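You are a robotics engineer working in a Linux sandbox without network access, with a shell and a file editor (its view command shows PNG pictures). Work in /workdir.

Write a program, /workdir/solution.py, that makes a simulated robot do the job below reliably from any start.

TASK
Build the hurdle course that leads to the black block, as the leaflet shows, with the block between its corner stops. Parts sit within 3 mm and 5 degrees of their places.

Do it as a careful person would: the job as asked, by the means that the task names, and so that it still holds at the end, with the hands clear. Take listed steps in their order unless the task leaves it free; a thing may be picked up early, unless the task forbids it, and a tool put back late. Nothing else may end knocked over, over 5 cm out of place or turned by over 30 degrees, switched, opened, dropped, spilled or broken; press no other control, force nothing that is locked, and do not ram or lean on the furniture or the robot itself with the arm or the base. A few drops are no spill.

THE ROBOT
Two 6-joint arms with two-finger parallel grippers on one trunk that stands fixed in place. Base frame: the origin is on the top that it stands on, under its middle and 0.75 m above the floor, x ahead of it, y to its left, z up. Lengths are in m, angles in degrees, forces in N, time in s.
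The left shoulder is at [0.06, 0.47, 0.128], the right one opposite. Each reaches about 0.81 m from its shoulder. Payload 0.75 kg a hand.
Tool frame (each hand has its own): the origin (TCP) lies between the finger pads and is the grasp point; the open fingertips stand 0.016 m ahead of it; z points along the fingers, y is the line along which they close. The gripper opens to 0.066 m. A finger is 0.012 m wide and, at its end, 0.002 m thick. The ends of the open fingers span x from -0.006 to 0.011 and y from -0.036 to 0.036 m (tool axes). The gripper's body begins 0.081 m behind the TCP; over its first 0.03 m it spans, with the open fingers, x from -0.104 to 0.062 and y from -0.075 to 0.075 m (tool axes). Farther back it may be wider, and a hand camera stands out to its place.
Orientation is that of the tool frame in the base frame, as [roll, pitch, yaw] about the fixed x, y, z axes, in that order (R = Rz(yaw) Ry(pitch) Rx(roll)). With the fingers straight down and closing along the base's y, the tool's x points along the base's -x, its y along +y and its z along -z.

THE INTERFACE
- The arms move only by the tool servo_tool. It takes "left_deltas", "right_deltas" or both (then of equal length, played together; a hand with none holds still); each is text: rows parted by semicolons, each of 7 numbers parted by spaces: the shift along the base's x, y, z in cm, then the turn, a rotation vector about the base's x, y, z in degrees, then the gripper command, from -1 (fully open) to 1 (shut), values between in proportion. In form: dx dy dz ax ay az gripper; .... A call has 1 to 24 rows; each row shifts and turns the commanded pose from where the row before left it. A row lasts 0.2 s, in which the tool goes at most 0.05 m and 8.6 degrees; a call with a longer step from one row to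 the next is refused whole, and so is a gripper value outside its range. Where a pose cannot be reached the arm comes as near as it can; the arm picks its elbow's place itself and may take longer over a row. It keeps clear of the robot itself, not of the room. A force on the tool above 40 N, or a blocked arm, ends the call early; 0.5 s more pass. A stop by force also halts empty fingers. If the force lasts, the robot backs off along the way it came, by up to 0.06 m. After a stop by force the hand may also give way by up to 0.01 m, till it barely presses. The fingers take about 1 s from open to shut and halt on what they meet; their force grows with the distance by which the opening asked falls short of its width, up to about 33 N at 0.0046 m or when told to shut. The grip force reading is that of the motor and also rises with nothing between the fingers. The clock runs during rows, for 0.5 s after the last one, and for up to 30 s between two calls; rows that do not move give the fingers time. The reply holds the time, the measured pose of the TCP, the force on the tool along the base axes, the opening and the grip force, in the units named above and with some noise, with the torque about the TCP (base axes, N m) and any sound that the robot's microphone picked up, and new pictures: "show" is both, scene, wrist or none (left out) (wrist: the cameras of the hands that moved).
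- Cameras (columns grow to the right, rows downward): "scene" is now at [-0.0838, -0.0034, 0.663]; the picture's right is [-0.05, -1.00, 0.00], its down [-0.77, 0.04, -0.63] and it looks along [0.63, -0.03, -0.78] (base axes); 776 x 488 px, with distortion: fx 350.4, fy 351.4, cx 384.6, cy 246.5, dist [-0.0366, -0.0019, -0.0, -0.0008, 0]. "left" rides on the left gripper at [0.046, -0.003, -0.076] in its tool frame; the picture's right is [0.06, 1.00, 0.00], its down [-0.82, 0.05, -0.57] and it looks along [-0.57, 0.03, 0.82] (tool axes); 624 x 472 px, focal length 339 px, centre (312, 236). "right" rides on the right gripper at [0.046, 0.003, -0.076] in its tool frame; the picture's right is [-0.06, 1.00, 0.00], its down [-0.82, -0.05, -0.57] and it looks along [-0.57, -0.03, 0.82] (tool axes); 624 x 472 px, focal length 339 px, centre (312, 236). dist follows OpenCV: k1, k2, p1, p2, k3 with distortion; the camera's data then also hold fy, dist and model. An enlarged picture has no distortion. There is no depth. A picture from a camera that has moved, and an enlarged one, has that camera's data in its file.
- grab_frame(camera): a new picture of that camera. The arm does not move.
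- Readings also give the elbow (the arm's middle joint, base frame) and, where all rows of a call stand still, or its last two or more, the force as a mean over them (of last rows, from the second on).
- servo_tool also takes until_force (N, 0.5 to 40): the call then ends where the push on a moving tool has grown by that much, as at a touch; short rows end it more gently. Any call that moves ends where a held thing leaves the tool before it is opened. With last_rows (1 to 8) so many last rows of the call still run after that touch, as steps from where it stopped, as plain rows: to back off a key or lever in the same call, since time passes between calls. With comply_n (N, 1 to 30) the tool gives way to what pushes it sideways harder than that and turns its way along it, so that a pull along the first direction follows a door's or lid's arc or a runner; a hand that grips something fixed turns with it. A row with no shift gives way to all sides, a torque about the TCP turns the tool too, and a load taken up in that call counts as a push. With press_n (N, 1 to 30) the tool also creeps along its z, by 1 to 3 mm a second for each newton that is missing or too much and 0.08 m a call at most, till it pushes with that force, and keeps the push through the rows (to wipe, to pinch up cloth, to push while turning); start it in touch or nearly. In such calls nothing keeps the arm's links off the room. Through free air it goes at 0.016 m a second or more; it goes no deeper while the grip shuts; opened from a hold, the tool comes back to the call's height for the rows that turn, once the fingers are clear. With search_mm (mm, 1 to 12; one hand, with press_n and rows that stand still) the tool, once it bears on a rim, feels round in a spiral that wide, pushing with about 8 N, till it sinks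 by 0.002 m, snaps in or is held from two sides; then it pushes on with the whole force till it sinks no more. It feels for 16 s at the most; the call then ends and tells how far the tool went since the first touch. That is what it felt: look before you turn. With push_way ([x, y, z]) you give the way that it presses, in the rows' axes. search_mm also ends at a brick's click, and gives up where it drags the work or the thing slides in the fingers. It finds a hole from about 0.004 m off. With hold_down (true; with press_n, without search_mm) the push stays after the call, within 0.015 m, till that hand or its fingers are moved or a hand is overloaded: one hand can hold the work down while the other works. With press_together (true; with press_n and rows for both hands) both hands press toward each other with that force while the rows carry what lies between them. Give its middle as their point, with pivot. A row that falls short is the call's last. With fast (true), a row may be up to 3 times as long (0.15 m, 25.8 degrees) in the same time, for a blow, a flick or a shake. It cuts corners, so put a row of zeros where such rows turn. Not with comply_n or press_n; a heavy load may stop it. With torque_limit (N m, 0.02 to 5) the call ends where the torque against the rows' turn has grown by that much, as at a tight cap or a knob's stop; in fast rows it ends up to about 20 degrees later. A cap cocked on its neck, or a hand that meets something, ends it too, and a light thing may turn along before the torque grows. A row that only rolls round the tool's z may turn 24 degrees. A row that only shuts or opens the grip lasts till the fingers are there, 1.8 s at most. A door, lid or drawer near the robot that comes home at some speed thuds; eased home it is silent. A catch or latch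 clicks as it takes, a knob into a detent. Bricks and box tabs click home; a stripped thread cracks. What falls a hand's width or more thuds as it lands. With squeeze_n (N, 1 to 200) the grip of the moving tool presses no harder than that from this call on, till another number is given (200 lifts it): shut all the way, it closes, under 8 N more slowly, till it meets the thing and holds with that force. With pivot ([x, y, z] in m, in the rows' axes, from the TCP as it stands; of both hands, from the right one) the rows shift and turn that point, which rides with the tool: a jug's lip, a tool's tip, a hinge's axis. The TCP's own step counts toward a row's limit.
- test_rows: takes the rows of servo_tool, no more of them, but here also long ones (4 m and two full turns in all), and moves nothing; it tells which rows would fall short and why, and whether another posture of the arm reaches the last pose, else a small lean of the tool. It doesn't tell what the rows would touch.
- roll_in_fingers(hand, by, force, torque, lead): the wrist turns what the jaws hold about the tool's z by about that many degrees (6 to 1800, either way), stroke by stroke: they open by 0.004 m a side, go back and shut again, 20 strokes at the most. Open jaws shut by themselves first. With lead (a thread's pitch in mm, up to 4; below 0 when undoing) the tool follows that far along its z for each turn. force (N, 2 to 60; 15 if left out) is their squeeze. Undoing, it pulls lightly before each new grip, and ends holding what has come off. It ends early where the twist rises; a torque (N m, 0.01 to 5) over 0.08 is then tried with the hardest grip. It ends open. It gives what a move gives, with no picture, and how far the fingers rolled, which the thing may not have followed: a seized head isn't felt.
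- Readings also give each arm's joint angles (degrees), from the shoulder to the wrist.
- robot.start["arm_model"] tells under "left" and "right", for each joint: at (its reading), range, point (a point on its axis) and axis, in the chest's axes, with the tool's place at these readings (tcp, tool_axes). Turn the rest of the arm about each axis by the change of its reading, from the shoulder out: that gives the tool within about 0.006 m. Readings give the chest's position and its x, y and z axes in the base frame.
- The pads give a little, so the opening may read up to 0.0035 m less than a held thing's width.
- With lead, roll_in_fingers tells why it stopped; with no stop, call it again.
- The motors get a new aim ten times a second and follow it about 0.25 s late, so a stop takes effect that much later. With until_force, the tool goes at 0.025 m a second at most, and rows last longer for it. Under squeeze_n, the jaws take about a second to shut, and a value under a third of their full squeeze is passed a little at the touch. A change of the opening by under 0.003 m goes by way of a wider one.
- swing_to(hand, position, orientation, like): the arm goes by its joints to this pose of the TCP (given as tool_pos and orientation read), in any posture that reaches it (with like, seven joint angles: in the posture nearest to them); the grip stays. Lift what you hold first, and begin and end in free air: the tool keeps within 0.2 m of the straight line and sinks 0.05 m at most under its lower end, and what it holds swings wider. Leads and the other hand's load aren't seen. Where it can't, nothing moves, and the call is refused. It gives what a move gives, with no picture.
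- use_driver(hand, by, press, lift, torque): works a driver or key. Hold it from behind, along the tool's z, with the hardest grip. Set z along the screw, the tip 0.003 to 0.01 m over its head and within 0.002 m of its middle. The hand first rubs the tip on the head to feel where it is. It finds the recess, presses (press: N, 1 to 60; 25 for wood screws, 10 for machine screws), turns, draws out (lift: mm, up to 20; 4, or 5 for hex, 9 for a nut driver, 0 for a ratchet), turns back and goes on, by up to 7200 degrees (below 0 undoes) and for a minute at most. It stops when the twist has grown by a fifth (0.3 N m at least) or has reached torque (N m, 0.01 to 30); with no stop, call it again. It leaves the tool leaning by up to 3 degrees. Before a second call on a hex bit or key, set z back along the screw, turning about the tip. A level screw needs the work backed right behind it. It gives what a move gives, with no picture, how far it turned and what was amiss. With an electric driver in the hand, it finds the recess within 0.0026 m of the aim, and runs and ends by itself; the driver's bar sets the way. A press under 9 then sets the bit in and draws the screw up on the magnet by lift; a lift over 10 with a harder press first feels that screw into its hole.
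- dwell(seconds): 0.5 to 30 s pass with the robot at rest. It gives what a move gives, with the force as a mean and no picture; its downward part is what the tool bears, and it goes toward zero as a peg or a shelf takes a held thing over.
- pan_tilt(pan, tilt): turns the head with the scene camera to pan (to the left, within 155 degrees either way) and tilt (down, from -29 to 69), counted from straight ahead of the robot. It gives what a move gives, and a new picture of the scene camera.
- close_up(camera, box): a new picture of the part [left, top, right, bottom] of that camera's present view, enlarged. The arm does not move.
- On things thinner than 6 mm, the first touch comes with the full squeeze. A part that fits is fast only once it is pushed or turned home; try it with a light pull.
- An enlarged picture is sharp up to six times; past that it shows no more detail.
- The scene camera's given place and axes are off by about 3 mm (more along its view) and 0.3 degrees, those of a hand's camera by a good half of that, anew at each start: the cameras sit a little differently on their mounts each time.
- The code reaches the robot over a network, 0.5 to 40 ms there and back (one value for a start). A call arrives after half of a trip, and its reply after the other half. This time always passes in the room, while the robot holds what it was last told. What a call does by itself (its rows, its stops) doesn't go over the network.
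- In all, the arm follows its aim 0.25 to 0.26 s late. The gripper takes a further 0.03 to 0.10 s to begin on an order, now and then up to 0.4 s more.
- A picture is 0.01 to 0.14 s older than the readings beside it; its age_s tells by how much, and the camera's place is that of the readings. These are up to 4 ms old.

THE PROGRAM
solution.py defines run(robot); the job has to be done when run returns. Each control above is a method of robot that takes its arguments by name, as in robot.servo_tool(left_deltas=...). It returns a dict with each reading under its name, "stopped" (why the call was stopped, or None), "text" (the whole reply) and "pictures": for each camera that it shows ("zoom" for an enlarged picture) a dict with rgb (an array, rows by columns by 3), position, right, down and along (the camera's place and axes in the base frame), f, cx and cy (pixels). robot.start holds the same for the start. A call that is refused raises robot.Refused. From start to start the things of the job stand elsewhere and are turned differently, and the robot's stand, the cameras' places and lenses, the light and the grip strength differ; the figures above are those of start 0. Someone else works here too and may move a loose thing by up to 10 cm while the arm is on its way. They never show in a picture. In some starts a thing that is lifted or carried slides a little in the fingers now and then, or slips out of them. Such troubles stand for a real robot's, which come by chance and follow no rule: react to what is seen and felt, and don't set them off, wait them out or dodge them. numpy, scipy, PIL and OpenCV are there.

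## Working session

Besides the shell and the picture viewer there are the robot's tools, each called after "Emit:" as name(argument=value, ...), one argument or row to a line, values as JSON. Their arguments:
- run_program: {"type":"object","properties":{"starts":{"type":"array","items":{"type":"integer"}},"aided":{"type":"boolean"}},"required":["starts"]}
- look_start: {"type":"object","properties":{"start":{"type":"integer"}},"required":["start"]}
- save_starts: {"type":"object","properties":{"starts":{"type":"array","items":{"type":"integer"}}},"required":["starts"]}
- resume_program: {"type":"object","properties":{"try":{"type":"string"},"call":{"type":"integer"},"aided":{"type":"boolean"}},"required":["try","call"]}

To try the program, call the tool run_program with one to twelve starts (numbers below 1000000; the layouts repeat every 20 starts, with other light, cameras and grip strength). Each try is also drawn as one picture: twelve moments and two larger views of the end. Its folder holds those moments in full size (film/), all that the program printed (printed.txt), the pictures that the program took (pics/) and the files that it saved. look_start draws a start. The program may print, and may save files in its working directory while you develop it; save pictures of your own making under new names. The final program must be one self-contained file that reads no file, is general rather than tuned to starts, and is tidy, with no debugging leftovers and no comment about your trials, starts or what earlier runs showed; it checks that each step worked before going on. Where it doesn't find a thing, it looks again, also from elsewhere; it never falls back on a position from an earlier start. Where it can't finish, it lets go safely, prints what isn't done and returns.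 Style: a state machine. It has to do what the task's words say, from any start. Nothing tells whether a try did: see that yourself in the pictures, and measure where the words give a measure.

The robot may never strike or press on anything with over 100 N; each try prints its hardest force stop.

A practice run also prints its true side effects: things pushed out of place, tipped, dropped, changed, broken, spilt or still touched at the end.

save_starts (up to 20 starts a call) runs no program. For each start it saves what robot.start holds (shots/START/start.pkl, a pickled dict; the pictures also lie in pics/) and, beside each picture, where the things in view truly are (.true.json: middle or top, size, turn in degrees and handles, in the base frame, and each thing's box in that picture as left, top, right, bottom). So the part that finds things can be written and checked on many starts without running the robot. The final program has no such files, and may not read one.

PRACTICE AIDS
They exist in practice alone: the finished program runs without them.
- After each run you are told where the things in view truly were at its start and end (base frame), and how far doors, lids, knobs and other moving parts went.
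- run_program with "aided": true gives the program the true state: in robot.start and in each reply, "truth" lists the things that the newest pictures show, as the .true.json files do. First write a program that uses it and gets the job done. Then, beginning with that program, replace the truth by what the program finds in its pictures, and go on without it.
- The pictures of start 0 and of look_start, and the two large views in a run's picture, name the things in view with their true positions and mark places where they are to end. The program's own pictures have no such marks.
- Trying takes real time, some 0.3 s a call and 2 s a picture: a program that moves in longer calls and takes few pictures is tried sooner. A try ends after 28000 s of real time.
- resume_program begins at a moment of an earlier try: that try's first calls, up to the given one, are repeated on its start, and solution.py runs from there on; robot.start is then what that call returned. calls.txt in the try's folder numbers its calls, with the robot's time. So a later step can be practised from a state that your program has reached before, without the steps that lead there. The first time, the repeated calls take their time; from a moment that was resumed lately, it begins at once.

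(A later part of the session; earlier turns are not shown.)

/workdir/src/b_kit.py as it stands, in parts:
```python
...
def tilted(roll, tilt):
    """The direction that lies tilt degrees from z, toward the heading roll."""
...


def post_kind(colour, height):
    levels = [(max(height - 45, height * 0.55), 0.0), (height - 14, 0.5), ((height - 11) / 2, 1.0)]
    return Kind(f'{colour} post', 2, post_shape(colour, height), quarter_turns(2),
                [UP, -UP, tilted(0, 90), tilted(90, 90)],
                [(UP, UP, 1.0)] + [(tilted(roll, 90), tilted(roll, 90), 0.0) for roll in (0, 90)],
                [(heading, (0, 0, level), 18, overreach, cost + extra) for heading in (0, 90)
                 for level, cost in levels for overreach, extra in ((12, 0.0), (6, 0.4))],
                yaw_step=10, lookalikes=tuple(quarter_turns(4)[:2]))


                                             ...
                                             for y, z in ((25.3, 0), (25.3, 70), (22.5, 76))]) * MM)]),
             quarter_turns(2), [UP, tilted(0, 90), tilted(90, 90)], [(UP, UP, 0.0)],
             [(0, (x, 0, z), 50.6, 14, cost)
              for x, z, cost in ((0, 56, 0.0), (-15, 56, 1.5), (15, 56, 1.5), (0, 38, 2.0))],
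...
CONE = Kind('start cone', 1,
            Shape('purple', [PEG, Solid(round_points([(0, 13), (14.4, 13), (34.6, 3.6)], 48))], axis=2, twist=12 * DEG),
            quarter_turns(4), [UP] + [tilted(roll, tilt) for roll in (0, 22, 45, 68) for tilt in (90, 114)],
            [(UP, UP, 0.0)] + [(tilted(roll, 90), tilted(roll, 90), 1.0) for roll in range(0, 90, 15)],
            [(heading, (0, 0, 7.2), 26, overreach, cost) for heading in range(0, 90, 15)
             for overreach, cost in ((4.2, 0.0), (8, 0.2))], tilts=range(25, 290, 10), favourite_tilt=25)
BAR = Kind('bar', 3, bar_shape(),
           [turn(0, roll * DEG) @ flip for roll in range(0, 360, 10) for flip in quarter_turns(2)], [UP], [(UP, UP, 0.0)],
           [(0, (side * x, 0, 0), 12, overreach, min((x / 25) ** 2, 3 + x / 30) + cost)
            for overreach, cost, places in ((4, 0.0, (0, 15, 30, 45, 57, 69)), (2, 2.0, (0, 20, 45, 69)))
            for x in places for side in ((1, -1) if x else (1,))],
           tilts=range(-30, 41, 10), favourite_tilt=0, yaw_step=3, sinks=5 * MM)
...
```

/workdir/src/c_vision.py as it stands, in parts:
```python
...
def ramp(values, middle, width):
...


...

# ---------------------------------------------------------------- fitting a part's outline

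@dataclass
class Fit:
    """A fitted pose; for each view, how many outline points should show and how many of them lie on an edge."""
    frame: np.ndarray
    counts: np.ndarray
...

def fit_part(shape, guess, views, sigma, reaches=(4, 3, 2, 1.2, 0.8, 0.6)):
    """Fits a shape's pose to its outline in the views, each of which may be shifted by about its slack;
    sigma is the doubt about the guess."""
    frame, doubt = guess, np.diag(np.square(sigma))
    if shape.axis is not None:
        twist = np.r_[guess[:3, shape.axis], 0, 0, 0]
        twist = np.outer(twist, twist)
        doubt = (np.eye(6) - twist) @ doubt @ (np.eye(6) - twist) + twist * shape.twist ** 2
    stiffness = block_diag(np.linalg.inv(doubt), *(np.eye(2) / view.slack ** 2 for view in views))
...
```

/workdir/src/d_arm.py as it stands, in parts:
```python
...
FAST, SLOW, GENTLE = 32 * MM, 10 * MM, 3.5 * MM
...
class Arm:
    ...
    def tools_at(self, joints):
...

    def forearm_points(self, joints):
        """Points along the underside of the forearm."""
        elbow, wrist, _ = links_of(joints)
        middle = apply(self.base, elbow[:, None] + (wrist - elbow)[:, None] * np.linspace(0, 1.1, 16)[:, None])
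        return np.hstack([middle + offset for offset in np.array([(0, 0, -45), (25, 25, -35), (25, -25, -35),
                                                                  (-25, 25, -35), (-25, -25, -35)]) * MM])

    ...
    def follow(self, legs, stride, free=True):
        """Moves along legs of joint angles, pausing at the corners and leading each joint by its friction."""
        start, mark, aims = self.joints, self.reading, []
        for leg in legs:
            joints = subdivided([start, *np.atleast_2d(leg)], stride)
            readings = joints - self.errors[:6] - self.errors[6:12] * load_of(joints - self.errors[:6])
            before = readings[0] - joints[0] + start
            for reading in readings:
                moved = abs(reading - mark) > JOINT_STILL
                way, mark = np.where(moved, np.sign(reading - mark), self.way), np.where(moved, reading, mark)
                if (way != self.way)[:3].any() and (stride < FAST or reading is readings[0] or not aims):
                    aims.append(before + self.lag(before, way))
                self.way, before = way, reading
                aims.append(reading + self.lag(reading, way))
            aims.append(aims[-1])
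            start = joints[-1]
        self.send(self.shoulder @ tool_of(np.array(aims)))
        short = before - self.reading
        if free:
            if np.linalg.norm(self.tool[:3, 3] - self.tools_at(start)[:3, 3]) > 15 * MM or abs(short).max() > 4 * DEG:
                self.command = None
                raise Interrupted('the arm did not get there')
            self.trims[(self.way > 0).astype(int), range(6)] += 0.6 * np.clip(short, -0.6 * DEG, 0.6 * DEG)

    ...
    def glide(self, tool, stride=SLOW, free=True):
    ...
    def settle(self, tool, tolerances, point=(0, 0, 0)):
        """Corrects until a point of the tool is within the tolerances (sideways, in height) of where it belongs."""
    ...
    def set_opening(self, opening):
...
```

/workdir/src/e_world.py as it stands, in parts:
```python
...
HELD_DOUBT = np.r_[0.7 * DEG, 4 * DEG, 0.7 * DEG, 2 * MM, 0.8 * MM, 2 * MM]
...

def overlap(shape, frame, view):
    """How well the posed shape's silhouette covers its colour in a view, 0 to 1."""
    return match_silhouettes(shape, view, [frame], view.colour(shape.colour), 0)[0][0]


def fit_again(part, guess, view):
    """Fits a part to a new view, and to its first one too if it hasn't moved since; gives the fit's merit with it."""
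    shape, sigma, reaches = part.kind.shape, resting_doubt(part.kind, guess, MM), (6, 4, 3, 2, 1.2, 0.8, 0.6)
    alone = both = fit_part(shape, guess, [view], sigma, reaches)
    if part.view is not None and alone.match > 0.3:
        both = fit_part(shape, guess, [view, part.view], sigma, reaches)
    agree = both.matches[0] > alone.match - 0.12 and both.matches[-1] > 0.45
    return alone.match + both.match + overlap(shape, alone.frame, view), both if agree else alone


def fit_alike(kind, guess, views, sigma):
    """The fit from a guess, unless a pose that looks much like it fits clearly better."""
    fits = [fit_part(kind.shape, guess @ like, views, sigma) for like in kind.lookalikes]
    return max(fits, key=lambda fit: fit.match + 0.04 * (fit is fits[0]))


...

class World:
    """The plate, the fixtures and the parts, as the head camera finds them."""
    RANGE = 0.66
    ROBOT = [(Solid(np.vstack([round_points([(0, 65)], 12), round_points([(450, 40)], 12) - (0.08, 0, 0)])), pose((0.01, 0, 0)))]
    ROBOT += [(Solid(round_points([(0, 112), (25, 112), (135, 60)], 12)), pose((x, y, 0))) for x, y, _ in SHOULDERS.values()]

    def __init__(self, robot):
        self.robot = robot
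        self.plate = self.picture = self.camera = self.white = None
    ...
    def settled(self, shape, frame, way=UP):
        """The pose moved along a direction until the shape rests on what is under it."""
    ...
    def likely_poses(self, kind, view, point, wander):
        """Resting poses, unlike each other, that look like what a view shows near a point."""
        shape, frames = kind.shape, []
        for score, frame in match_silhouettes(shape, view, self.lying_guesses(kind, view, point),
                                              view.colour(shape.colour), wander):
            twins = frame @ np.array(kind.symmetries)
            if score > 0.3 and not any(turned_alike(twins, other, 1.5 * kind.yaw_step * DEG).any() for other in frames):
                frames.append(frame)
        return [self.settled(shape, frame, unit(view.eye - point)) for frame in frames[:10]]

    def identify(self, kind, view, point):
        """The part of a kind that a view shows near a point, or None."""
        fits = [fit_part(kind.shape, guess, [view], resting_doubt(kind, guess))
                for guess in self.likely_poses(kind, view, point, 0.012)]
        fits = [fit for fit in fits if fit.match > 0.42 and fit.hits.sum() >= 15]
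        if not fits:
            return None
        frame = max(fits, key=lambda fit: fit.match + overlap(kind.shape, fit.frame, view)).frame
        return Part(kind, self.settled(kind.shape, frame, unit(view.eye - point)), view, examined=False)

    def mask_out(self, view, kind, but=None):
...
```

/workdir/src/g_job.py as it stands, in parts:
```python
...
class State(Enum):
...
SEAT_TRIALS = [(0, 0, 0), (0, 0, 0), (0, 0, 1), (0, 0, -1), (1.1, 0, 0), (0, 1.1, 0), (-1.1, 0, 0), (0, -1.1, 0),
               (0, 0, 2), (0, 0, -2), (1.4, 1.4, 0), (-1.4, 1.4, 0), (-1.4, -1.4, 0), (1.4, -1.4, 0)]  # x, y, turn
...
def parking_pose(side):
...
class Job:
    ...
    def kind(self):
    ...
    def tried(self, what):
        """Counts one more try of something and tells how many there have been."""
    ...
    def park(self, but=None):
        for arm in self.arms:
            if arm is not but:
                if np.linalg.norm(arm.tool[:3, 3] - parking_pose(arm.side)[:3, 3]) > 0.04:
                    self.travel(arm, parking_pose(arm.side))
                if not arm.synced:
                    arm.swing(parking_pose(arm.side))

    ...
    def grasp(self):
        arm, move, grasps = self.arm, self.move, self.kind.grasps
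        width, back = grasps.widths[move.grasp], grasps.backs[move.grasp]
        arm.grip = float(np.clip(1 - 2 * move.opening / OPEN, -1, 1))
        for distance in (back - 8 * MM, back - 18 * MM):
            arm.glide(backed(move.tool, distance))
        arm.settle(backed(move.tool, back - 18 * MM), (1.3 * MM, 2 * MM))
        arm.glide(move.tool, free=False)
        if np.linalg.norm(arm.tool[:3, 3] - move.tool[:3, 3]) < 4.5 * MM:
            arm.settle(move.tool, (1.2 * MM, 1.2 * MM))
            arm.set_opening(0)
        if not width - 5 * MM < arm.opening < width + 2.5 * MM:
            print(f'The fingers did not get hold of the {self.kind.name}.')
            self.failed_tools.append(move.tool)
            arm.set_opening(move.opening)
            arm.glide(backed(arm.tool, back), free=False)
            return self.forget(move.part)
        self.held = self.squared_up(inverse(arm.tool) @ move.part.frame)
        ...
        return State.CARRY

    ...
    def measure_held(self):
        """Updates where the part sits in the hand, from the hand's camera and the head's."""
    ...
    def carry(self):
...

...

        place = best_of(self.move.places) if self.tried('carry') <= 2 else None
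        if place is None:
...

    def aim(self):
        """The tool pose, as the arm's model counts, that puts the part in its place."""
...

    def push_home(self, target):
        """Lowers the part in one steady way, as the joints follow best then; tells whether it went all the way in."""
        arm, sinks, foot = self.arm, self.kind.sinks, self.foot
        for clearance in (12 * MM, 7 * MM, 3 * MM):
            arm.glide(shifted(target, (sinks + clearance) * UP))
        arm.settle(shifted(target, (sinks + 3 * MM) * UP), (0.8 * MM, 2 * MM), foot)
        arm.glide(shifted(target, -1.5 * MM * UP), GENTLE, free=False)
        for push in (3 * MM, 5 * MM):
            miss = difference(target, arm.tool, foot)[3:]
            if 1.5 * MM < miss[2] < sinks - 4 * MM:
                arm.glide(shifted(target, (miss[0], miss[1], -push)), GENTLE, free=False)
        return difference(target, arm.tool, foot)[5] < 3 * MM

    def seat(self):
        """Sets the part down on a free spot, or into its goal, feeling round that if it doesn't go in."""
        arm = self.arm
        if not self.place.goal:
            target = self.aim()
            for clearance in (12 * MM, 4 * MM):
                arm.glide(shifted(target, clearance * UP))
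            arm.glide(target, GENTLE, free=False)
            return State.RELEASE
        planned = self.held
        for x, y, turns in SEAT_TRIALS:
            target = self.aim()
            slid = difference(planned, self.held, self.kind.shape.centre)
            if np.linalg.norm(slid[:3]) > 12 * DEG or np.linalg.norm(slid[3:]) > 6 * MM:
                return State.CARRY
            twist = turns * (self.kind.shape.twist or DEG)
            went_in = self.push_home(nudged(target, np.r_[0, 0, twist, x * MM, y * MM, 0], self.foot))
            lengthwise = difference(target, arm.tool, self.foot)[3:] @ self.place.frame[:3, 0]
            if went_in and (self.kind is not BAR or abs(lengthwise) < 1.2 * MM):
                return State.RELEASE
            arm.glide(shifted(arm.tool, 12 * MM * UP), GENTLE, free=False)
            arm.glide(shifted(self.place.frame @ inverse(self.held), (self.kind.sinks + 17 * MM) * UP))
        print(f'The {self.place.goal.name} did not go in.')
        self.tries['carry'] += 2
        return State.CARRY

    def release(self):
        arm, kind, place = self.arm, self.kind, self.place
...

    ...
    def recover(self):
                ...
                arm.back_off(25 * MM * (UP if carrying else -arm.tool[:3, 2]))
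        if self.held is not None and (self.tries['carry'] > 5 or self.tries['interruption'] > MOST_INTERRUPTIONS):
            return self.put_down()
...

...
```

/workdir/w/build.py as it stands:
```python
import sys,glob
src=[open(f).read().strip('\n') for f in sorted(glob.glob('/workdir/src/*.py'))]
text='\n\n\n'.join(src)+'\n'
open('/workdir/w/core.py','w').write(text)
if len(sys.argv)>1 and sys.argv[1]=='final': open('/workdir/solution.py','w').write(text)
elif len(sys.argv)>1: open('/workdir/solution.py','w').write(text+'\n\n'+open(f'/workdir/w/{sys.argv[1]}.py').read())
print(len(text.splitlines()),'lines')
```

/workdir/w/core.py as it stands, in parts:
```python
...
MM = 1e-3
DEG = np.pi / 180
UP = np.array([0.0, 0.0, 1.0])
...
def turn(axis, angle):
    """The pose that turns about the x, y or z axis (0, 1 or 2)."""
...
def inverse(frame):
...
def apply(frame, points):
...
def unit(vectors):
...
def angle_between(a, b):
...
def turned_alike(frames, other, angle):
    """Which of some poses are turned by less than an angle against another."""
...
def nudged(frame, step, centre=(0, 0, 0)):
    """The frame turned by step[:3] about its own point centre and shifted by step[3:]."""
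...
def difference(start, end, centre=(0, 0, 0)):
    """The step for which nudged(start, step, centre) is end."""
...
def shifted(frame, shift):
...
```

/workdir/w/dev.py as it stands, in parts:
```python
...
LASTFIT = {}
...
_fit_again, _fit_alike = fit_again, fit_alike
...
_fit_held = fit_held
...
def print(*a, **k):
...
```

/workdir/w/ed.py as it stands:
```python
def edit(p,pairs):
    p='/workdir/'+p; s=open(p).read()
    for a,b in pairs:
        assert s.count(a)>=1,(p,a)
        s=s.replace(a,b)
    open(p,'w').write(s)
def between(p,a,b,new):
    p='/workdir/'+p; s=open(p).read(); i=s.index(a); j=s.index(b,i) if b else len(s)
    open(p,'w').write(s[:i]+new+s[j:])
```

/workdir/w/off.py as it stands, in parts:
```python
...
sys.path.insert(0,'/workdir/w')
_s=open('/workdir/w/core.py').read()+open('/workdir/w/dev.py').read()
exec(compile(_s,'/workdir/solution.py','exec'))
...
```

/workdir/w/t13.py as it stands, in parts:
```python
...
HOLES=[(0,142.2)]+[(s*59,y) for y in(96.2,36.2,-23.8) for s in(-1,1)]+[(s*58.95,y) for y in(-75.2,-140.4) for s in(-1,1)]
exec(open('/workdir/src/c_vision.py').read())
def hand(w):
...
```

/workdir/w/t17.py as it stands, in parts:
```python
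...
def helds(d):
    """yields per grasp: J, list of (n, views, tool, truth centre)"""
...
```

```bash
cd /workdir && python - <<'E'
import sys; sys.path.insert(0,'w')
from ed import *
edit('src/c_vision.py',[
('def fit_part(shape, guess, views, sigma, reaches=(4, 3, 2, 1.2, 0.8, 0.6)):','def fit_part(shape, guess, views, sigma, reaches=WIDE_REACHES):'),
('''# ---------------------------------------------------------------- fitting a part's outline

''','''# ---------------------------------------------------------------- fitting a part's outline

WIDE_REACHES, FINE_REACHES = (4, 3, 2, 1.2, 0.8, 0.6), (1.5, 1.2, 0.8, 0.6)  # how far off, in mm, edges are sought


'''),
])
between('src/e_world.py','def fit_alike(','class World:','''def fit_alike(kind, guess, views, sigma, reaches=WIDE_REACHES):
    """The fit from a guess, unless a pose that looks much like it fits clearly better."""
    fits = [fit_part(kind.shape, guess @ like, views, sigma, reaches) for like in kind.lookalikes]
    return max(fits, key=lambda fit: fit.match + 0.04 * (fit is fits[0]))


def fit_held(kind, held, views):
    """The pose of a part between the fingers. It counts as having slid or swung only where that fits clearly better."""
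    def best_of(fits, lead):
        return max(fits, key=lambda fit: fit.match * fit.hits.sum() ** 0.3 * (lead if fit is fits[0] else 1))

    shape = kind.shape
    fit = best_of([fit_part(shape, held, views, HELD_DOUBT, reaches) for reaches in (FINE_REACHES, WIDE_REACHES)], 1.1)
    if fit.match < 0.7:
        guesses = [nudged(held, np.r_[0, tilt * DEG, 0, x * MM, 0, z * MM], inverse(held)[:3, 3])
                   for tilt in (-25, -12, 0, 12, 25) for x in (-7, 0, 7) for z in (-6, 0, 6, 12)]
        fit = best_of([fit] + [fit_part(shape, guess, views, HELD_DOUBT * (1, 2, 1, 2, 1, 2)) for guess in guesses], 1.2)
    if kind is CONE:
        return best_of([fit_part(shape, fit.frame @ turn(2, twist * DEG), views, HELD_DOUBT / 2, FINE_REACHES)
                        for twist in (0, 15, -15, 30, -30, 45)], 1.04)
    return fit_alike(kind, fit.frame, views, HELD_DOUBT, FINE_REACHES)


''')
edit('src/e_world.py',[
('''def overlap(shape, frame, view):''','''def unsteadiness(kind, frame):
    """How unlikely a part is to stay in a pose, 0 to 1."""
    ups = (frame @ np.array(kind.symmetries))[:, 2, :3]
    return ramp(np.arccos(min((ups @ np.array(kind.rests).T).max(), 1)), 20 * DEG, 15 * DEG)


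def overlap(shape, frame, view):'''),
('''    return alone.match + both.match + overlap(shape, alone.frame, view), both if agree else alone
''','''    fit = both if agree else alone
    return alone.match + both.match + overlap(shape, alone.frame, view) - 0.5 * unsteadiness(part.kind, fit.frame), fit
'''),
('''        frame = max(fits, key=lambda fit: fit.match + overlap(kind.shape, fit.frame, view)).frame
''','''        frame = max(fits, key=lambda fit: fit.match + overlap(kind.shape, fit.frame, view)
                    - 0.3 * unsteadiness(kind, fit.frame)).frame
'''),
('''            if score > 0.3 and not any(turned_alike(twins, other, 1.5 * kind.yaw_step * DEG).any() for other in frames):
                frames.append(frame)
        return [self.settled(shape, frame, unit(view.eye - point)) for frame in frames[:10]]''',
'''            if score > 0.3 and sum(abs(other[2, 2] - frame[2, 2]) < 0.01 for other in frames) < 6:
                if not any(turned_alike(twins, other, 1.5 * kind.yaw_step * DEG).any() for other in frames):
                    frames.append(frame)
        return [self.settled(shape, frame, unit(view.eye - point)) for frame in frames[:14]]'''),
("(6, 4, 3, 2, 1.2, 0.8, 0.6)","(6, *WIDE_REACHES)"),
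])
edit('src/g_job.py',[
('''        if np.linalg.norm(arm.tool[:3, 3] - move.tool[:3, 3]) < 4.5 * MM:
            arm.settle(move.tool, (1.2 * MM, 1.2 * MM))
            arm.set_opening(0)
''','''        if arm.distance_to(move.tool) < 7 * MM:
            arm.settle(move.tool, (1.2 * MM, 1.2 * MM))
        if arm.distance_to(move.tool) < 4.5 * MM:
            arm.set_opening(0)
'''),
('if np.linalg.norm(arm.tool[:3, 3] - parking_pose(arm.side)[:3, 3]) > 0.04:','if arm.distance_to(parking_pose(arm.side)) > 0.04:'),
])
edit('src/d_arm.py',[
('if np.linalg.norm(self.tool[:3, 3] - self.tools_at(start)[:3, 3]) > 15 * MM or','if self.distance_to(self.tools_at(start)) > 15 * MM or'),
('''    def forearm_points(self, joints):''','''    def distance_to(self, tool):
        return np.linalg.norm(self.tool[:3, 3] - tool[:3, 3])

    def forearm_points(self, joints):'''),
])
between('src/g_job.py','    def push_home(','    def release(','''    def push_home(self, target):
        """Lowers the part in one steady way, as the joints follow best then; tells whether it went all the way in."""
        arm, sinks, foot = self.arm, self.kind.sinks, self.foot
        for clearance in (12 * MM, 7 * MM, 3 * MM):
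            arm.glide(shifted(target, (sinks + clearance) * UP))
        arm.settle(shifted(target, (sinks + 3 * MM) * UP), (0.8 * MM, 2 * MM), foot)
        arm.glide(shifted(target, -1.5 * MM * UP), GENTLE, free=False)
        for push in (3 * MM, 5 * MM):
            x, y, height = difference(target, arm.tool, foot)[3:]
            if 1.5 * MM < height < sinks - 4 * MM and np.hypot(x, y) < 4 * MM:
                arm.glide(shifted(target, (x, y, -push)), GENTLE, free=False)
        x, y, height = difference(target, arm.tool, foot)[3:]
        return height < 3 * MM and np.hypot(x, y) < 4 * MM

    def may_let_go(self, target):
        """Whether a part that went in is still straight in the fingers and, if it is a bar, midway on its posts."""
        before = self.held
        lengthwise = difference(target, self.arm.tool, self.foot)[3:] @ self.place.frame[:3, 0]
        self.measure_held()
        straight = angle_between(before[:3, 2], self.held[:3, 2]) < 10 * DEG
        return straight and (self.kind is not BAR or abs(lengthwise) < 1.2 * MM)

    def seat(self):
        """Sets the part down on a free spot, or into its goal, feeling round that if it doesn't go in."""
        arm, shape, planned = self.arm, self.kind.shape, self.held
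        for x, y, turns in SEAT_TRIALS:
            target = self.aim()
            slid = difference(planned, self.held, shape.centre)
            if (np.linalg.norm(slid[:3]) > 9 * DEG or np.linalg.norm(slid[3:]) > 6 * MM) and self.tries['carry'] < 8:
                return State.CARRY
            if not self.place.goal:
                for clearance in (12 * MM, 4 * MM):
                    arm.glide(shifted(target, clearance * UP))
                arm.glide(target, GENTLE, free=False)
                return State.RELEASE
            trial = nudged(target, np.r_[0, 0, turns * (shape.twist or DEG), x * MM, y * MM, 0], self.foot)
            if self.push_home(trial) and self.may_let_go(target):
                return State.RELEASE
            arm.glide(shifted(arm.tool, 12 * MM * UP), GENTLE, free=False)
            arm.glide(shifted(target, (self.kind.sinks + 17 * MM) * UP))
        print(f'The {self.place.goal.name} did not go in.')
        self.tries['carry'] += 3
        return State.CARRY

''')
edit('src/g_job.py',[("if self.tried('carry') <= 2 else None","if self.tried('carry') <= 3 else None"),("self.tries['carry'] > 5 or","self.tries['carry'] > 6 or")])
edit('w/dev.py',[("def fit_alike(kind, guess, views, sigma):\n    f = LASTFIT['alike'] = _fit_alike(kind, guess, views, sigma)","def fit_alike(*a):\n    f = LASTFIT['alike'] = _fit_alike(*a)")])
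E
python w/build.py dev; cd w; python t18.py | grep guess | awk '{print $3,$8,$9,$10,$11,$12,$13,$14}' | sort -k2 | tail -30; cat > t19.py <<'E'
from t17 import *
R={}
for d in sys.argv[1:]:
    for J,seq in helds(d):
        h=J.held
        for i,(n,views,tool,t) in enumerate(seq[:4]):
            f=off._fit_held(J.kind,h,views)
            if f.match>.45: h=f.frame
            if t is not None:
                e=(apply(h,J.kind.shape.centre)-t)/MM
                if np.linalg.norm(e)>2.5: print(d,n,J.kind.name,e.round(1),f.matches)
                if i: R.setdefault(J.kind.name.split()[-1],[]).append(np.r_[e,f.match])
for k,v in sorted(R.items()):
    v=np.array(v); print(k,len(v),'mean',v.mean(0)[:4].round(2),'sd',v.std(0)[:3].round(2),'max',abs(v).max(0)[:3].round(1))
E
time python t19.py 013_start54 013_start60 014_start66 014_start69 014_start70 014_start78 015_start61 015_start62 015_start63 015_start65
```

```text
2230 lines
90 ] merit 1.06 [0.12] tilt 97 [
90 ] merit 1.21 [0.28] tilt 72 [
90 ] merit 2.01 [0.45 0.99] tilt 80
0 ] merit 2.63 [0.82 1. ] tilt
0 ] merit 2.63 [0.82 1. ] tilt
0 ] merit 2.63 [0.82 1. ] tilt
0 ] merit 2.90 [0.99 1. ] tilt
0 ] merit 2.92 [0.99 1. ] tilt
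90 merit 0.94 [0.07] tilt 95 [ 577.61
90 merit 1.18 [0.31] tilt 95 [ 569.07
114 merit 1.29 [0.38 0.47] tilt 135 [
90 merit 1.40 [0.3 0.5] tilt 84 [
114 merit 1.41 [0.39 0.48] tilt 132 [
90 merit 1.56 [0.65] tilt 47 [ 577.88
90 merit 1.69 [0.64] tilt 46 [ 577.68
114 merit 1.74 [0.41 0.66] tilt 94 [
90 merit 1.74 [0.99] tilt 168 [ 570.2
114 merit 1.86 [0.43 0.85] tilt 79 [
90 merit 1.86 [0.98] tilt 168 [ 569.75
114 merit 1.89 [0.43 0.95] tilt 82 [
90 merit 1.91 [0.99] tilt 168 [ 569.6
114 merit 1.96 [0.53] tilt 87 [ 574.97
114 merit 2.20 [0.99 0.6 ] tilt 168
114 merit 2.22 [0.98 0.63] tilt 168 [
114 merit 2.22 [0.99 0.63] tilt 168 [
114 merit 2.23 [0.99 0.63] tilt 168 [
114 merit 2.24 [0.99 0.63] tilt 168 [
114 merit 2.25 [0.98 0.67] tilt 170 [
013_start54 128 corner stop [2.6 0.8 0.4] [0.88 0.95]
014_start66 256 block [2.5 0.8 1. ] [0.78 0.38]
014_start66 486 start cone [ 0.9 -2.  -1.4] [0.91 1.  ]
014_start69 263 block [1.6 1.7 1. ] [0.67 0.72]
014_start69 527 start cone [-0.3  0.2  2.5] [0.72 0.46]
014_start78 597 start cone [-1.5  0.3  3. ] [0.68 0.96]
014_start78 600 start cone [-1.4  0.6  3. ] [0.72 0.91]
014_start78 602 start cone [-1.4  0.6  3.1] [0.71 0.91]
015_start61 435 blue post [-9.1  1.6 -8.3] [0.87 0.7 ]
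015_start61 439 blue post [-9.5 -0.9 -8.5] [0.82 0.77]
015_start62 474 start cone [-5.5  0.1  5.6] [0.64 0.83]
015_start63 439 green post [-0.3  0.5  2.7] [0.97 1.  ]
015_start65 304 blue post [-2.8 -0.2 -0.5] [0.88 1.  ]
015_start65 333 blue post [-2.7 -0.7 -0.1] [1. 1.]
015_start65 364 yellow post [0.5 2.7 0.7] [0.77 1.  ]
015_start65 395 yellow post [0.1 2.8 0.8] [0.8 1. ]
015_start65 427 green post [-2.6  3.5  0.2] [0.99 0.94]
015_start65 460 green post [1.9 1.4 1.2] [0.94 1.  ]
015_start65 492 start cone [ 2.5 -0.9 -1.2] [0.78 1.  ]
015_start65 496 start cone [ 1.2  2.3 -0.7] [0.67 0.  ]
015_start65 525 start cone [ 0.3 -3.3 -0.6] [0.83 1.  ]
015_start65 568 bar [ 0.5 -2.  -1.4] [0.8  0.94]
015_start65 630 bar [ 2.   1.5 -0.1] [0.98 0.71]
bar 34 mean [ 0.12  0.31 -0.17  0.93] sd [0.36 0.43 0.36] max [0.9 1.  1.1]
block 11 mean [0.92 0.39 0.26 0.67] sd [1.2  0.58 0.62] max [2.5 1.  1.4]
cone 28 mean [0.06 0.07 0.43 0.82] sd [0.83 0.6  1.24] max [1.9 2.3 3.1]
post 73 mean [0.17 0.03 0.54 0.89] sd [1.24 0.46 1.35] max [9.5 1.  8.5]
stop 60 mean [-0.29  0.19  0.39  0.83] sd [0.57 0.44 0.41] max [1.3 1.  1.2]
real	2m27.449s
user	2m16.145s
sys	0m3.188s
```

```bash
cd /workdir && show(){ awk -v a=$2 -v b=$3 '{n=substr($0,2,4)+0} n>=a && n<=b' runs/$1/log.txt | grep -v -E "EXAMINE ->|SURVEY ->" | cut -c1-210; echo; }; show 015_start61 417 450; python - <<'E'
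import cv2,numpy as np,glob,re
F=[f for f in sorted(glob.glob('runs/015_start61/dbg/*.jpg')) if 418<int(f.split('/')[-1][:4])<450]; print(F)
ims=[cv2.resize(cv2.imread(f),(900,310)) for f in F][-6:]
ims+=[ims[0]*0]*(len(ims)%2)
cv2.imwrite('w/a.png',np.vstack([np.hstack(ims[i:i+2]) for i in range(0,len(ims),2)]))
E
```

```text
[ 417  634] == done 6 known 15
[ 417  646] CHOOSE -> INSPECT blue post left cost 16.2 w18 open 34 lean 40 at [353. 426.  61.]
[ 419  658]   remeasure blue post True [0.88 0.87] [38 66] merits [2.59 2.46] rot[  0.2  -0.  -99.6] mm[-1.2  0.9  0.5] truth e=[ 0.1 -0.2  1.2] tilt 180/0 yaw -11.2/-101.0
[ 419  658] INSPECT -> INSPECT blue post left cost 15.7 w18 open 34 lean 50 at [344. 432.  64.]
[ 422  666]   remeasure blue post True [0.83 0.87] [78 66] merits [2.46 2.45] rot[ 0.2 -0.2  0.2] mm[ 0.9  0.8 -1.2] truth e=[0.9 0.6 0. ] tilt 180/0 yaw -11.0/-101.0
[ 422  666] INSPECT -> GRASP blue post left cost 14.7 w18 open 34 lean 50 at [345. 433.  63.]
[ 433  682] GRASP -> CARRY 
[ 435  684]   held [0.75 0.76] [72 68] rot[ 2.1  0.1 -1.3] mm[-5.   1.  -2.1] w 17.80 truth e=[1.3 0.2 4.5] tilt 179/2 yaw -11.7/-101.0
[ 437  693] CARRY -> SEAT spot [298. 433.  17.] lean 41
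[ 439  694]   held [0.74 0.76] [84 56] rot[-1.1  2.8  0.9] mm[-0.3 -0.4  1.8] w 17.40 truth e=[ 4.1  2.4 -0.2] tilt 87/93 yaw 133.8/-144.0
[ 442  700] SEAT -> RELEASE 
[ 446  706]   remeasure blue post True [1.] [121] merits [2.89 2.89 2.75] rot[ -2.8  -0.2 179.7] mm[-3.2 -2.9  0.4] truth e=[1.6 0.2 0.2] tilt 89/90 yaw 134.7/45.0
[ 446  706] RELEASE -> SURVEY 

['runs/015_start61/dbg/0419_pre.jpg', 'runs/015_start61/dbg/0422_pre.jpg', 'runs/015_start61/dbg/0435_held.jpg', 'runs/015_start61/dbg/0439_held.jpg', 'runs/015_start61/dbg/0446_pre.jpg']
```

View /workdir/w/a.png

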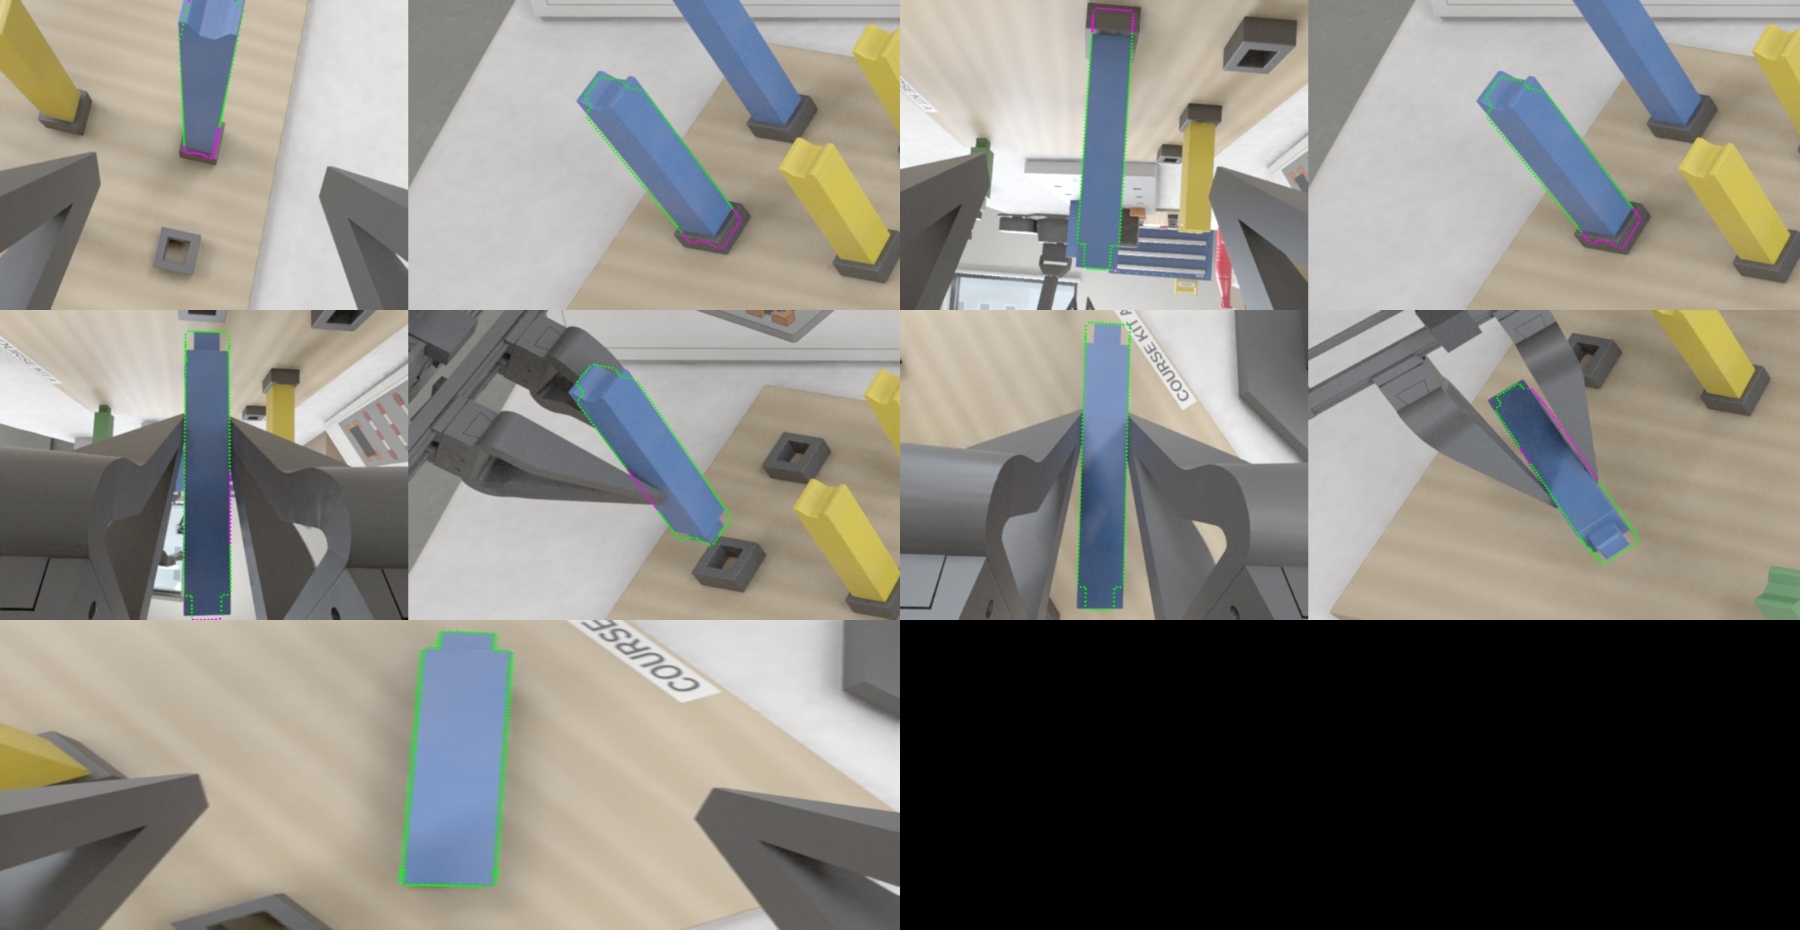

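```bash
cd /workdir && python - <<'E'
import sys; sys.path.insert(0,'w')
from ed import *
edit('src/b_kit.py',[("[UP, -UP, tilted(0, 90), tilted(90, 90)],\n                [(UP, UP, 1.0)]","[UP, tilted(0, 90), tilted(90, 90)],\n                [(UP, UP, 1.0)]")])
E
python w/build.py dev; grep -n "tilted(0, 90), tilted(90, 90)" src/b_kit.py; df -h /workdir | tail -1; du -sh runs
```

```text
2230 lines
147:                [UP, tilted(0, 90), tilted(90, 90)],
158:            quarter_turns(1), [UP, TIPPED, -UP, tilted(0, 90), tilted(90, 90), tilted(225, 90)],
170:             quarter_turns(2), [UP, tilted(0, 90), tilted(90, 90)], [(UP, UP, 0.0)],
/dev/vda        252G  6.2G   75G   8% /
4.7G	runs
```

Emit:
run_program(
  starts=[67,68,71,72],
  aided=true,
)

```text
start 67: the program ran to its end; ended at 975 s after 698 calls; force stops 0; side effects: none; picture: runs/016_start67/film.png
truly, at the start (base frame, m): corner stop middle [0.418, -0.193, 0.023], turned -90.0 degrees; corner stop middle [0.418, -0.256, 0.023], turned -90.0 degrees; corner stop middle [0.418, -0.32, 0.023], turned -90.0 degrees; block middle [0.438, -0.044, 0.038], turned 116.0 degrees; hurdle post middle [0.41, 0.465, 0.067], turned -90.0 degrees; hurdle post middle [0.34, 0.465, 0.067], turned -90.0 degrees; striped bar middle [0.195, -0.171, 0.014], turned 128.0 degrees; hurdle post middle [0.41, 0.38, 0.053], turned -90.0 degrees; hurdle post middle [0.34, 0.38, 0.053], turned -90.0 degrees; striped bar middle [0.301, -0.476, 0.006], turned 130.0 degrees; hurdle post middle [0.451, 0.145, 0.03], turned -90.0 degrees; hurdle post middle [0.262, 0.527, 0.03], turned -30.0 degrees; striped bar middle [0.476, -0.299, 0.006], turned -2.0 degrees; start cone middle [0.329,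 -0.336, 0.031], turned -112.0 degrees; course plate middle [0.28, 0.05, 0.009], turned -90.0 degrees; cardboard obstacle middle [0.569, -0.021, 0.1], turned -89.0 degrees
truly, at the end (base frame, m): corner stop middle [0.229, -0.033, 0.021], turned -90.0 degrees; corner stop middle [0.229, -0.083, 0.021], turned 0.0 degrees; corner stop middle [0.331, -0.034, 0.021], turned -179.0 degrees; corner stop middle [0.331, -0.083, 0.021], turned 89.0 degrees; block middle [0.282, -0.059, 0.056], turned -90.0 degrees; hurdle post middle [0.221, 0.026, 0.065], turned -90.0 degrees; hurdle post middle [0.339, 0.026, 0.065], turned -90.0 degrees; striped bar middle [0.28, 0.146, 0.068], turned 90.0 degrees; hurdle post middle [0.339, 0.086, 0.051], turned -90.0 degrees; hurdle post middle [0.221, 0.086, 0.051], turned -90.0 degrees; striped bar middle [0.28, 0.086, 0.096], turned 90.0 degrees; hurdle post middle [0.221, 0.146, 0.037], turned -90.0 degrees; hurdle post middle [0.339, 0.146, 0.037], turned -90.0 degrees; striped bar middle [0.281, 0.026, 0.124], turned 90.0 degrees; start cone middle [0.28, 0.192, 0.03], turned 1.0 degrees
truly, parts that move: cardboard flap turns from 0 (shut) to 150 (open) degrees: -0 at the start, -0 to -0 on the way, -0 at the end
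The bar is not where it was.

start 68: the program ran to its end; ended at 1150 s after 775 calls; force stops 0; side effects: none; picture: runs/016_start68/film.png
truly, at the start (base frame, m): corner stop middle [0.413, -0.175, 0.007], turned -79.0 degrees; corner stop middle [0.368, -0.356, 0.023], turned -90.0 degrees; corner stop middle [0.368, -0.42, 0.023], turned -90.0 degrees; corner stop middle [0.368, -0.483, 0.023], turned -90.0 degrees; block middle [0.394, -0.007, 0.038], turned -18.0 degrees; hurdle post middle [0.34, 0.376, 0.067], turned -91.0 degrees; hurdle post middle [0.27, 0.377, 0.067], turned -91.0 degrees; striped bar middle [0.218, -0.255, 0.014], turned -83.0 degrees; hurdle post middle [0.339, 0.291, 0.053], turned -91.0 degrees; hurdle post middle [0.269, 0.292, 0.053], turned -91.0 degrees; striped bar middle [0.202, -0.538, 0.012], turned 16.0 degrees; hurdle post middle [0.167, 0.32, 0.038], turned 158.0 degrees; hurdle post middle [0.202, 0.425, 0.038], turned 121.0 degrees; striped bar middle [0.442, -0.409, 0.006], turned 169.0 degrees; start cone middle [0.371, -0.599, 0.023], turned -21.0 degrees; course plate middle [0.23, -0.05, 0.009], turned -90.0 degrees
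truly, at the end (base frame, m): corner stop middle [0.281, -0.134, 0.021], turned -179.0 degrees; corner stop middle [0.179, -0.133, 0.021], turned -90.0 degrees; corner stop middle [0.179, -0.182, 0.021], turned 0.0 degrees; block middle [0.232, -0.158, 0.056], turned -90.0 degrees; hurdle post middle [0.289, -0.074, 0.065], turned -90.0 degrees; hurdle post middle [0.171, -0.074, 0.065], turned -90.0 degrees; striped bar middle [0.23, 0.046, 0.068], turned -90.0 degrees; hurdle post middle [0.289, -0.014, 0.051], turned -90.0 degrees; hurdle post middle [0.171, -0.014, 0.051], turned -90.0 degrees; striped bar middle [0.202, -0.538, 0.012], turned 16.0 degrees; hurdle post middle [0.171, 0.046, 0.037], turned 90.0 degrees; hurdle post middle [0.289, 0.046, 0.037], turned 90.0 degrees; striped bar middle [0.498, -0.421, 0.006], turned 150.0 degrees; start cone middle [0.23, 0.092, 0.03], turned 90.0 degrees
truly, parts that move: cardboard flap turns from 0 (shut) to 150 (open) degrees: -0 at the start, -0 to -0 on the way, -0 at the end
The fingers did not get hold of the green post.
The fingers did not get hold of the green post.
Grasp was interrupted: the arm did not get there
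The fingers did not get hold of the bar.
Grasp was interrupted: the arm did not get there
Inspect was interrupted: the arm did not get there
Inspect was interrupted: the arm did not get there
Inspect was interrupted: the arm did not get there
Inspect was interrupted: the arm did not get there
Inspect was interrupted: the arm did not get there
Inspect was interrupted: the arm did not get there
Inspect was interrupted: the arm did not get there
Inspect was interrupted: the arm did not get there
Inspect was interrupted: the arm did not get there
Inspect was interrupted: the arm did not get there
Not done: bar on the yellow posts
Not done: bar on the blue posts

start 71: the program ran to its end; ended at 1140 s after 829 calls; force stops 0; side effects: none; picture: runs/016_start71/film.png
truly, at the start (base frame, m): corner stop middle [0.468, -0.193, 0.023], turned -90.0 degrees; corner stop middle [0.468, -0.256, 0.023], turned -90.0 degrees; corner stop middle [0.468, -0.32, 0.023], turned -90.0 degrees; corner stop middle [0.488, -0.484, 0.007], turned 28.0 degrees; block middle [0.493, 0.078, 0.038], turned -94.0 degrees; hurdle post middle [0.44, 0.48, 0.067], turned -86.0 degrees; hurdle post middle [0.37, 0.474, 0.067], turned -85.0 degrees; striped bar middle [0.331, -0.335, 0.014], turned -88.0 degrees; hurdle post middle [0.447, 0.395, 0.053], turned -86.0 degrees; hurdle post middle [0.377, 0.389, 0.053], turned -85.0 degrees; striped bar middle [0.315, -0.44, 0.012], turned -176.0 degrees; hurdle post middle [0.292, 0.445, 0.038], turned -60.0 degrees; hurdle post middle [0.506, 0.215, 0.03], turned 180.0 degrees; striped bar middle [0.53, -0.306, 0.006], turned -174.0 degrees; start cone middle [0.244, -0.287, 0.031], turned 85.0 degrees; course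 plate middle [0.33, 0.05, 0.009], turned -90.0 degrees
truly, at the end (base frame, m): corner stop middle [0.279, -0.033, 0.021], turned -89.0 degrees; corner stop middle [0.381, -0.034, 0.021], turned -180.0 degrees; corner stop middle [0.279, -0.083, 0.021], turned 0.0 degrees; corner stop middle [0.381, -0.082, 0.021], turned 90.0 degrees; block middle [0.332, -0.058, 0.056], turned -90.0 degrees; hurdle post middle [0.389, 0.026, 0.065], turned -90.0 degrees; hurdle post middle [0.271, 0.026, 0.065], turned -90.0 degrees; striped bar middle [0.33, 0.086, 0.096], turned -90.0 degrees; hurdle post middle [0.389, 0.086, 0.051], turned -90.0 degrees; hurdle post middle [0.271, 0.086, 0.051], turned -90.0 degrees; striped bar middle [0.331, 0.146, 0.068], turned -90.0 degrees; hurdle post middle [0.389, 0.146, 0.037], turned -90.0 degrees; hurdle post middle [0.271, 0.146, 0.037], turned 90.0 degrees; striped bar middle [0.33, 0.026, 0.124], turned 90.0 degrees; start cone middle [0.33, 0.192, 0.03], turned -89.0 degrees

start 72: the program ran to its end; ended at 1099 s after 644 calls; force stops 0; side effects: none; picture: runs/016_start72/film.png
truly, at the start (base frame, m): corner stop middle [0.414, -0.187, 0.023], turned -87.0 degrees; corner stop middle [0.418, -0.25, 0.023], turned -87.0 degrees; corner stop middle [0.421, -0.314, 0.023], turned -87.0 degrees; corner stop middle [0.424, -0.377, 0.023], turned -87.0 degrees; block middle [0.427, 0.134, 0.038], turned -171.0 degrees; hurdle post middle [0.364, 0.496, 0.067], turned -88.0 degrees; hurdle post middle [0.294, 0.493, 0.067], turned -88.0 degrees; striped bar middle [0.247, -0.435, 0.012], turned -7.0 degrees; hurdle post middle [0.368, 0.411, 0.053], turned -88.0 degrees; hurdle post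 middle [0.298, 0.408, 0.053], turned -88.0 degrees; striped bar middle [0.371, -0.405, 0.014], turned 176.0 degrees; hurdle post middle [0.182, 0.362, 0.038], turned 72.0 degrees; hurdle post middle [0.403, 0.391, 0.038], turned -11.0 degrees; striped bar middle [0.488, -0.103, 0.006], turned -167.0 degrees; start cone middle [0.396, -0.084, 0.023], turned -119.0 degrees; course leaflet middle [0.583, 0.422, 0.133], turned -90.0 degrees
truly, at the end (base frame, m): corner stop middle [0.229, -0.033, 0.021], turned -90.0 degrees; corner stop middle [0.331, -0.033, 0.021], turned 178.0 degrees; corner stop middle [0.331, -0.083, 0.021], turned 89.0 degrees; corner stop middle [0.228, -0.082, 0.021], turned 2.0 degrees; block middle [0.278, -0.057, 0.056], turned -90.0 degrees; hurdle post middle [0.339, 0.026, 0.065], turned -90.0 degrees; hurdle post middle [0.221, 0.026, 0.065], turned -90.0 degrees; striped bar middle [0.28, 0.086, 0.096], turned -90.0 degrees; hurdle post middle [0.339, 0.086, 0.051], turned -90.0 degrees; hurdle post middle [0.221, 0.086, 0.051], turned -90.0 degrees; striped bar middle [0.279, 0.146, 0.068], turned 90.0 degrees; hurdle post middle [0.339, 0.146, 0.037], turned -90.0 degrees; hurdle post middle [0.221, 0.146, 0.037], turned -90.0 degrees; striped bar middle [0.488, -0.103, 0.006], turned -167.0 degrees; start cone middle [0.28, 0.192, 0.03], turned -90.0 degrees
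truly, parts that move: cardboard flap turns from 0 (shut) to 150 (open) degrees: -0 at the start, -0 to -0 on the way, -0 at the end
Not done: bar on the blue posts
```

```bash
cd /workdir && python w/sum.py 016 | sed -E 's/ chk ([01]\.[0-9]+) \[[0-9]+\] rot\[[^]]*\] mm\[[^]]*\]/ \1/g' | cut -c1-260 | grep -v -E "^[0-9]+ [a-z ]+ [lr] c[0-9.]+ w[0-9]+ l[0-9]+: -> [a-z0-9 ]+ P (1.00|0.9[0-9])$"
```

```text
## 016_start67
219 corner stop r c5.6 w28 l33: -> corner stop 2 lean 8 P 0.84
254 block r c0.4 w51 l10: -> block lean 10 P 0.77
500 start cone r c8.3 w26 l25: -> spot [  90. -150.   11.] lean 25
525 start cone l c3.4 w26 l25: -> start cone lean 24 x P (held@556 [0.54, 0.97]) 1.00
635 bar r c2.3 w12 l10: (remeasure@638 [0.0]) !!638 PRINT The bar is not where it was.
   verify black 0.67 [113] rot[-0.4 -0.3 0. ] mm[-0.6 -0.8 0.2] !!698 VERIFY -> FINISH [ 698 1331] 
## 016_start68
 (remeasure@119 [0.36, 1.0])
242 corner stop r c8.0 w38 l21: -> spot [232. -40.  31.] lean 19
503 green post l c0.3 w18 l10: !!509 PRINT The fingers did not get hold of the green post.
523 green post l c0.3 w18 l0: !!529 PRINT The fingers did not get hold of the green post. !!532 PRINT Grasp was interrupted: the arm did not get there !!532 GRASP -> RECOVER !!532 RECOVER -> SURVEY
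585 start cone r c3.4 w26 l25: -> start cone lean 24 P (held@606 [0.53, 0.0]) 1.00
617 bar r c0.1 w12 l0: re re -> bar on the green posts lean 1 P 0.97
654 bar r c0.2 w12 l5: !!662 PRINT The fingers did not get hold of the bar. !!665 PRINT Grasp was interrupted: the arm did not get there !!665 GRASP -> RECOVER !!665 RECOVER -> SURVEY
670 bar r c0.2 w12 l0: !!673 PRINT Inspect was interrupted: the arm did not get there !!673 INSPECT -> RECOVER bar right cost 0.2 w12 open 28 lean 0 at [ 442. -405.   20.] !!674 RECOVER -> SURVEY
686 bar r c0.3 w12 l4: !!687 PRINT Inspect was interrupted: the arm did not get there !!687 INSPECT -> RECOVER bar right cost 0.3 w12 open 28 lean 4 at [ 201. -536.   25.] !!688 RECOVER -> SURVEY
695 bar r c0.3 w12 l4: !!697 PRINT Inspect was interrupted: the arm did not get there !!697 INSPECT -> RECOVER bar right cost 0.3 w12 open 28 lean 4 at [ 201. -536.   25.] !!698 RECOVER -> SURVEY
705 bar r c0.3 w12 l4: !!707 PRINT Inspect was interrupted: the arm did not get there !!707 INSPECT -> RECOVER bar right cost 0.3 w12 open 28 lean 4 at [ 201. -536.   25.] !!708 RECOVER -> SURVEY
715 bar r c0.3 w12 l4: !!717 PRINT Inspect was interrupted: the arm did not get there !!717 INSPECT -> RECOVER bar right cost 0.3 w12 open 28 lean 4 at [ 201. -536.   25.] !!718 RECOVER -> SURVEY
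725 bar r c0.3 w12 l4: !!727 PRINT Inspect was interrupted: the arm did not get there !!727 INSPECT -> RECOVER bar right cost 0.3 w12 open 28 lean 4 at [ 201. -536.   25.] !!728 RECOVER -> SURVEY
735 bar r c0.3 w12 l4: !!737 PRINT Inspect was interrupted: the arm did not get there !!737 INSPECT -> RECOVER bar right cost 0.3 w12 open 28 lean 4 at [ 201. -536.   25.] !!738 RECOVER -> SURVEY
745 bar r c0.3 w12 l4: !!747 PRINT Inspect was interrupted: the arm did not get there !!747 INSPECT -> RECOVER bar right cost 0.3 w12 open 28 lean 4 at [ 201. -536.   25.] !!748 RECOVER -> SURVEY
755 bar r c0.3 w12 l4: !!757 PRINT Inspect was interrupted: the arm did not get there !!757 INSPECT -> RECOVER bar right cost 0.3 w12 open 28 lean 4 at [ 201. -536.   25.] !!758 RECOVER -> SURVEY
765 bar r c0.3 w12 l4: !!767 PRINT Inspect was interrupted: the arm did not get there !!767 INSPECT -> RECOVER bar right cost 0.3 w12 open 28 lean 4 at [ 201. -536.   25.] !!768 RECOVER -> SURVEY !!775 PRINT Not done: bar on the yellow posts !!775 PRINT Not do
## 016_start71
223 corner stop r c1.5 w38 l29: -> corner stop 2 lean 10 x x x -> spot [ 127. -120.   13.] lean 20
283 corner stop r c1.5 w38 l29: -> corner stop 2 lean 10 x -> corner stop 2 lean 19 x x -> spot [162. -65.  13.] lean 10
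353 corner stop r c1.5 w38 l29: -> corner stop 2 lean 10 x -> corner stop 2 lean 21 x P 0.97
418 block l c2.3 w51 l30: -> block lean 30 -> block lean 27 P 0.97
651 start cone r c8.3 w26 l25: -> spot [ 115. -125.   11.] lean 24
742 bar r c1.2 w12 l10: -> bar on the yellow posts lean 23 P 0.87
773 bar r c1.4 w12 l10: re re re -> bar on the blue posts lean 10 P 0.97
   verify purple 1.00 [64] rot[-0.7 1. -6.3] mm[-0.4 0.2 0. ] !!829 VERIFY -> FINISH [ 829 1606] 
## 016_start72
493 start cone r c8.4 w26 l25: -> spot [  90. -160.   11.] lean 25
619 bar r c10.2 w12 l20: rechoose !!623 CHOOSE -> SEARCH !!627 SEARCH -> EXAMINE !!627 CHOOSE -> SEARCH !!631 SEARCH -> EXAMINE !!631 CHOOSE -> SEARCH !!633 SEARCH -> EXAMINE
633 bar r c10.2 w12 l20: rechoose !!636 CHOOSE -> SEARCH !!639 SEARCH -> EXAMINE
639 bar r c10.2 w12 l20: rechoose !!644 PRINT Not done: bar on the blue posts [ 644 1522] 
```

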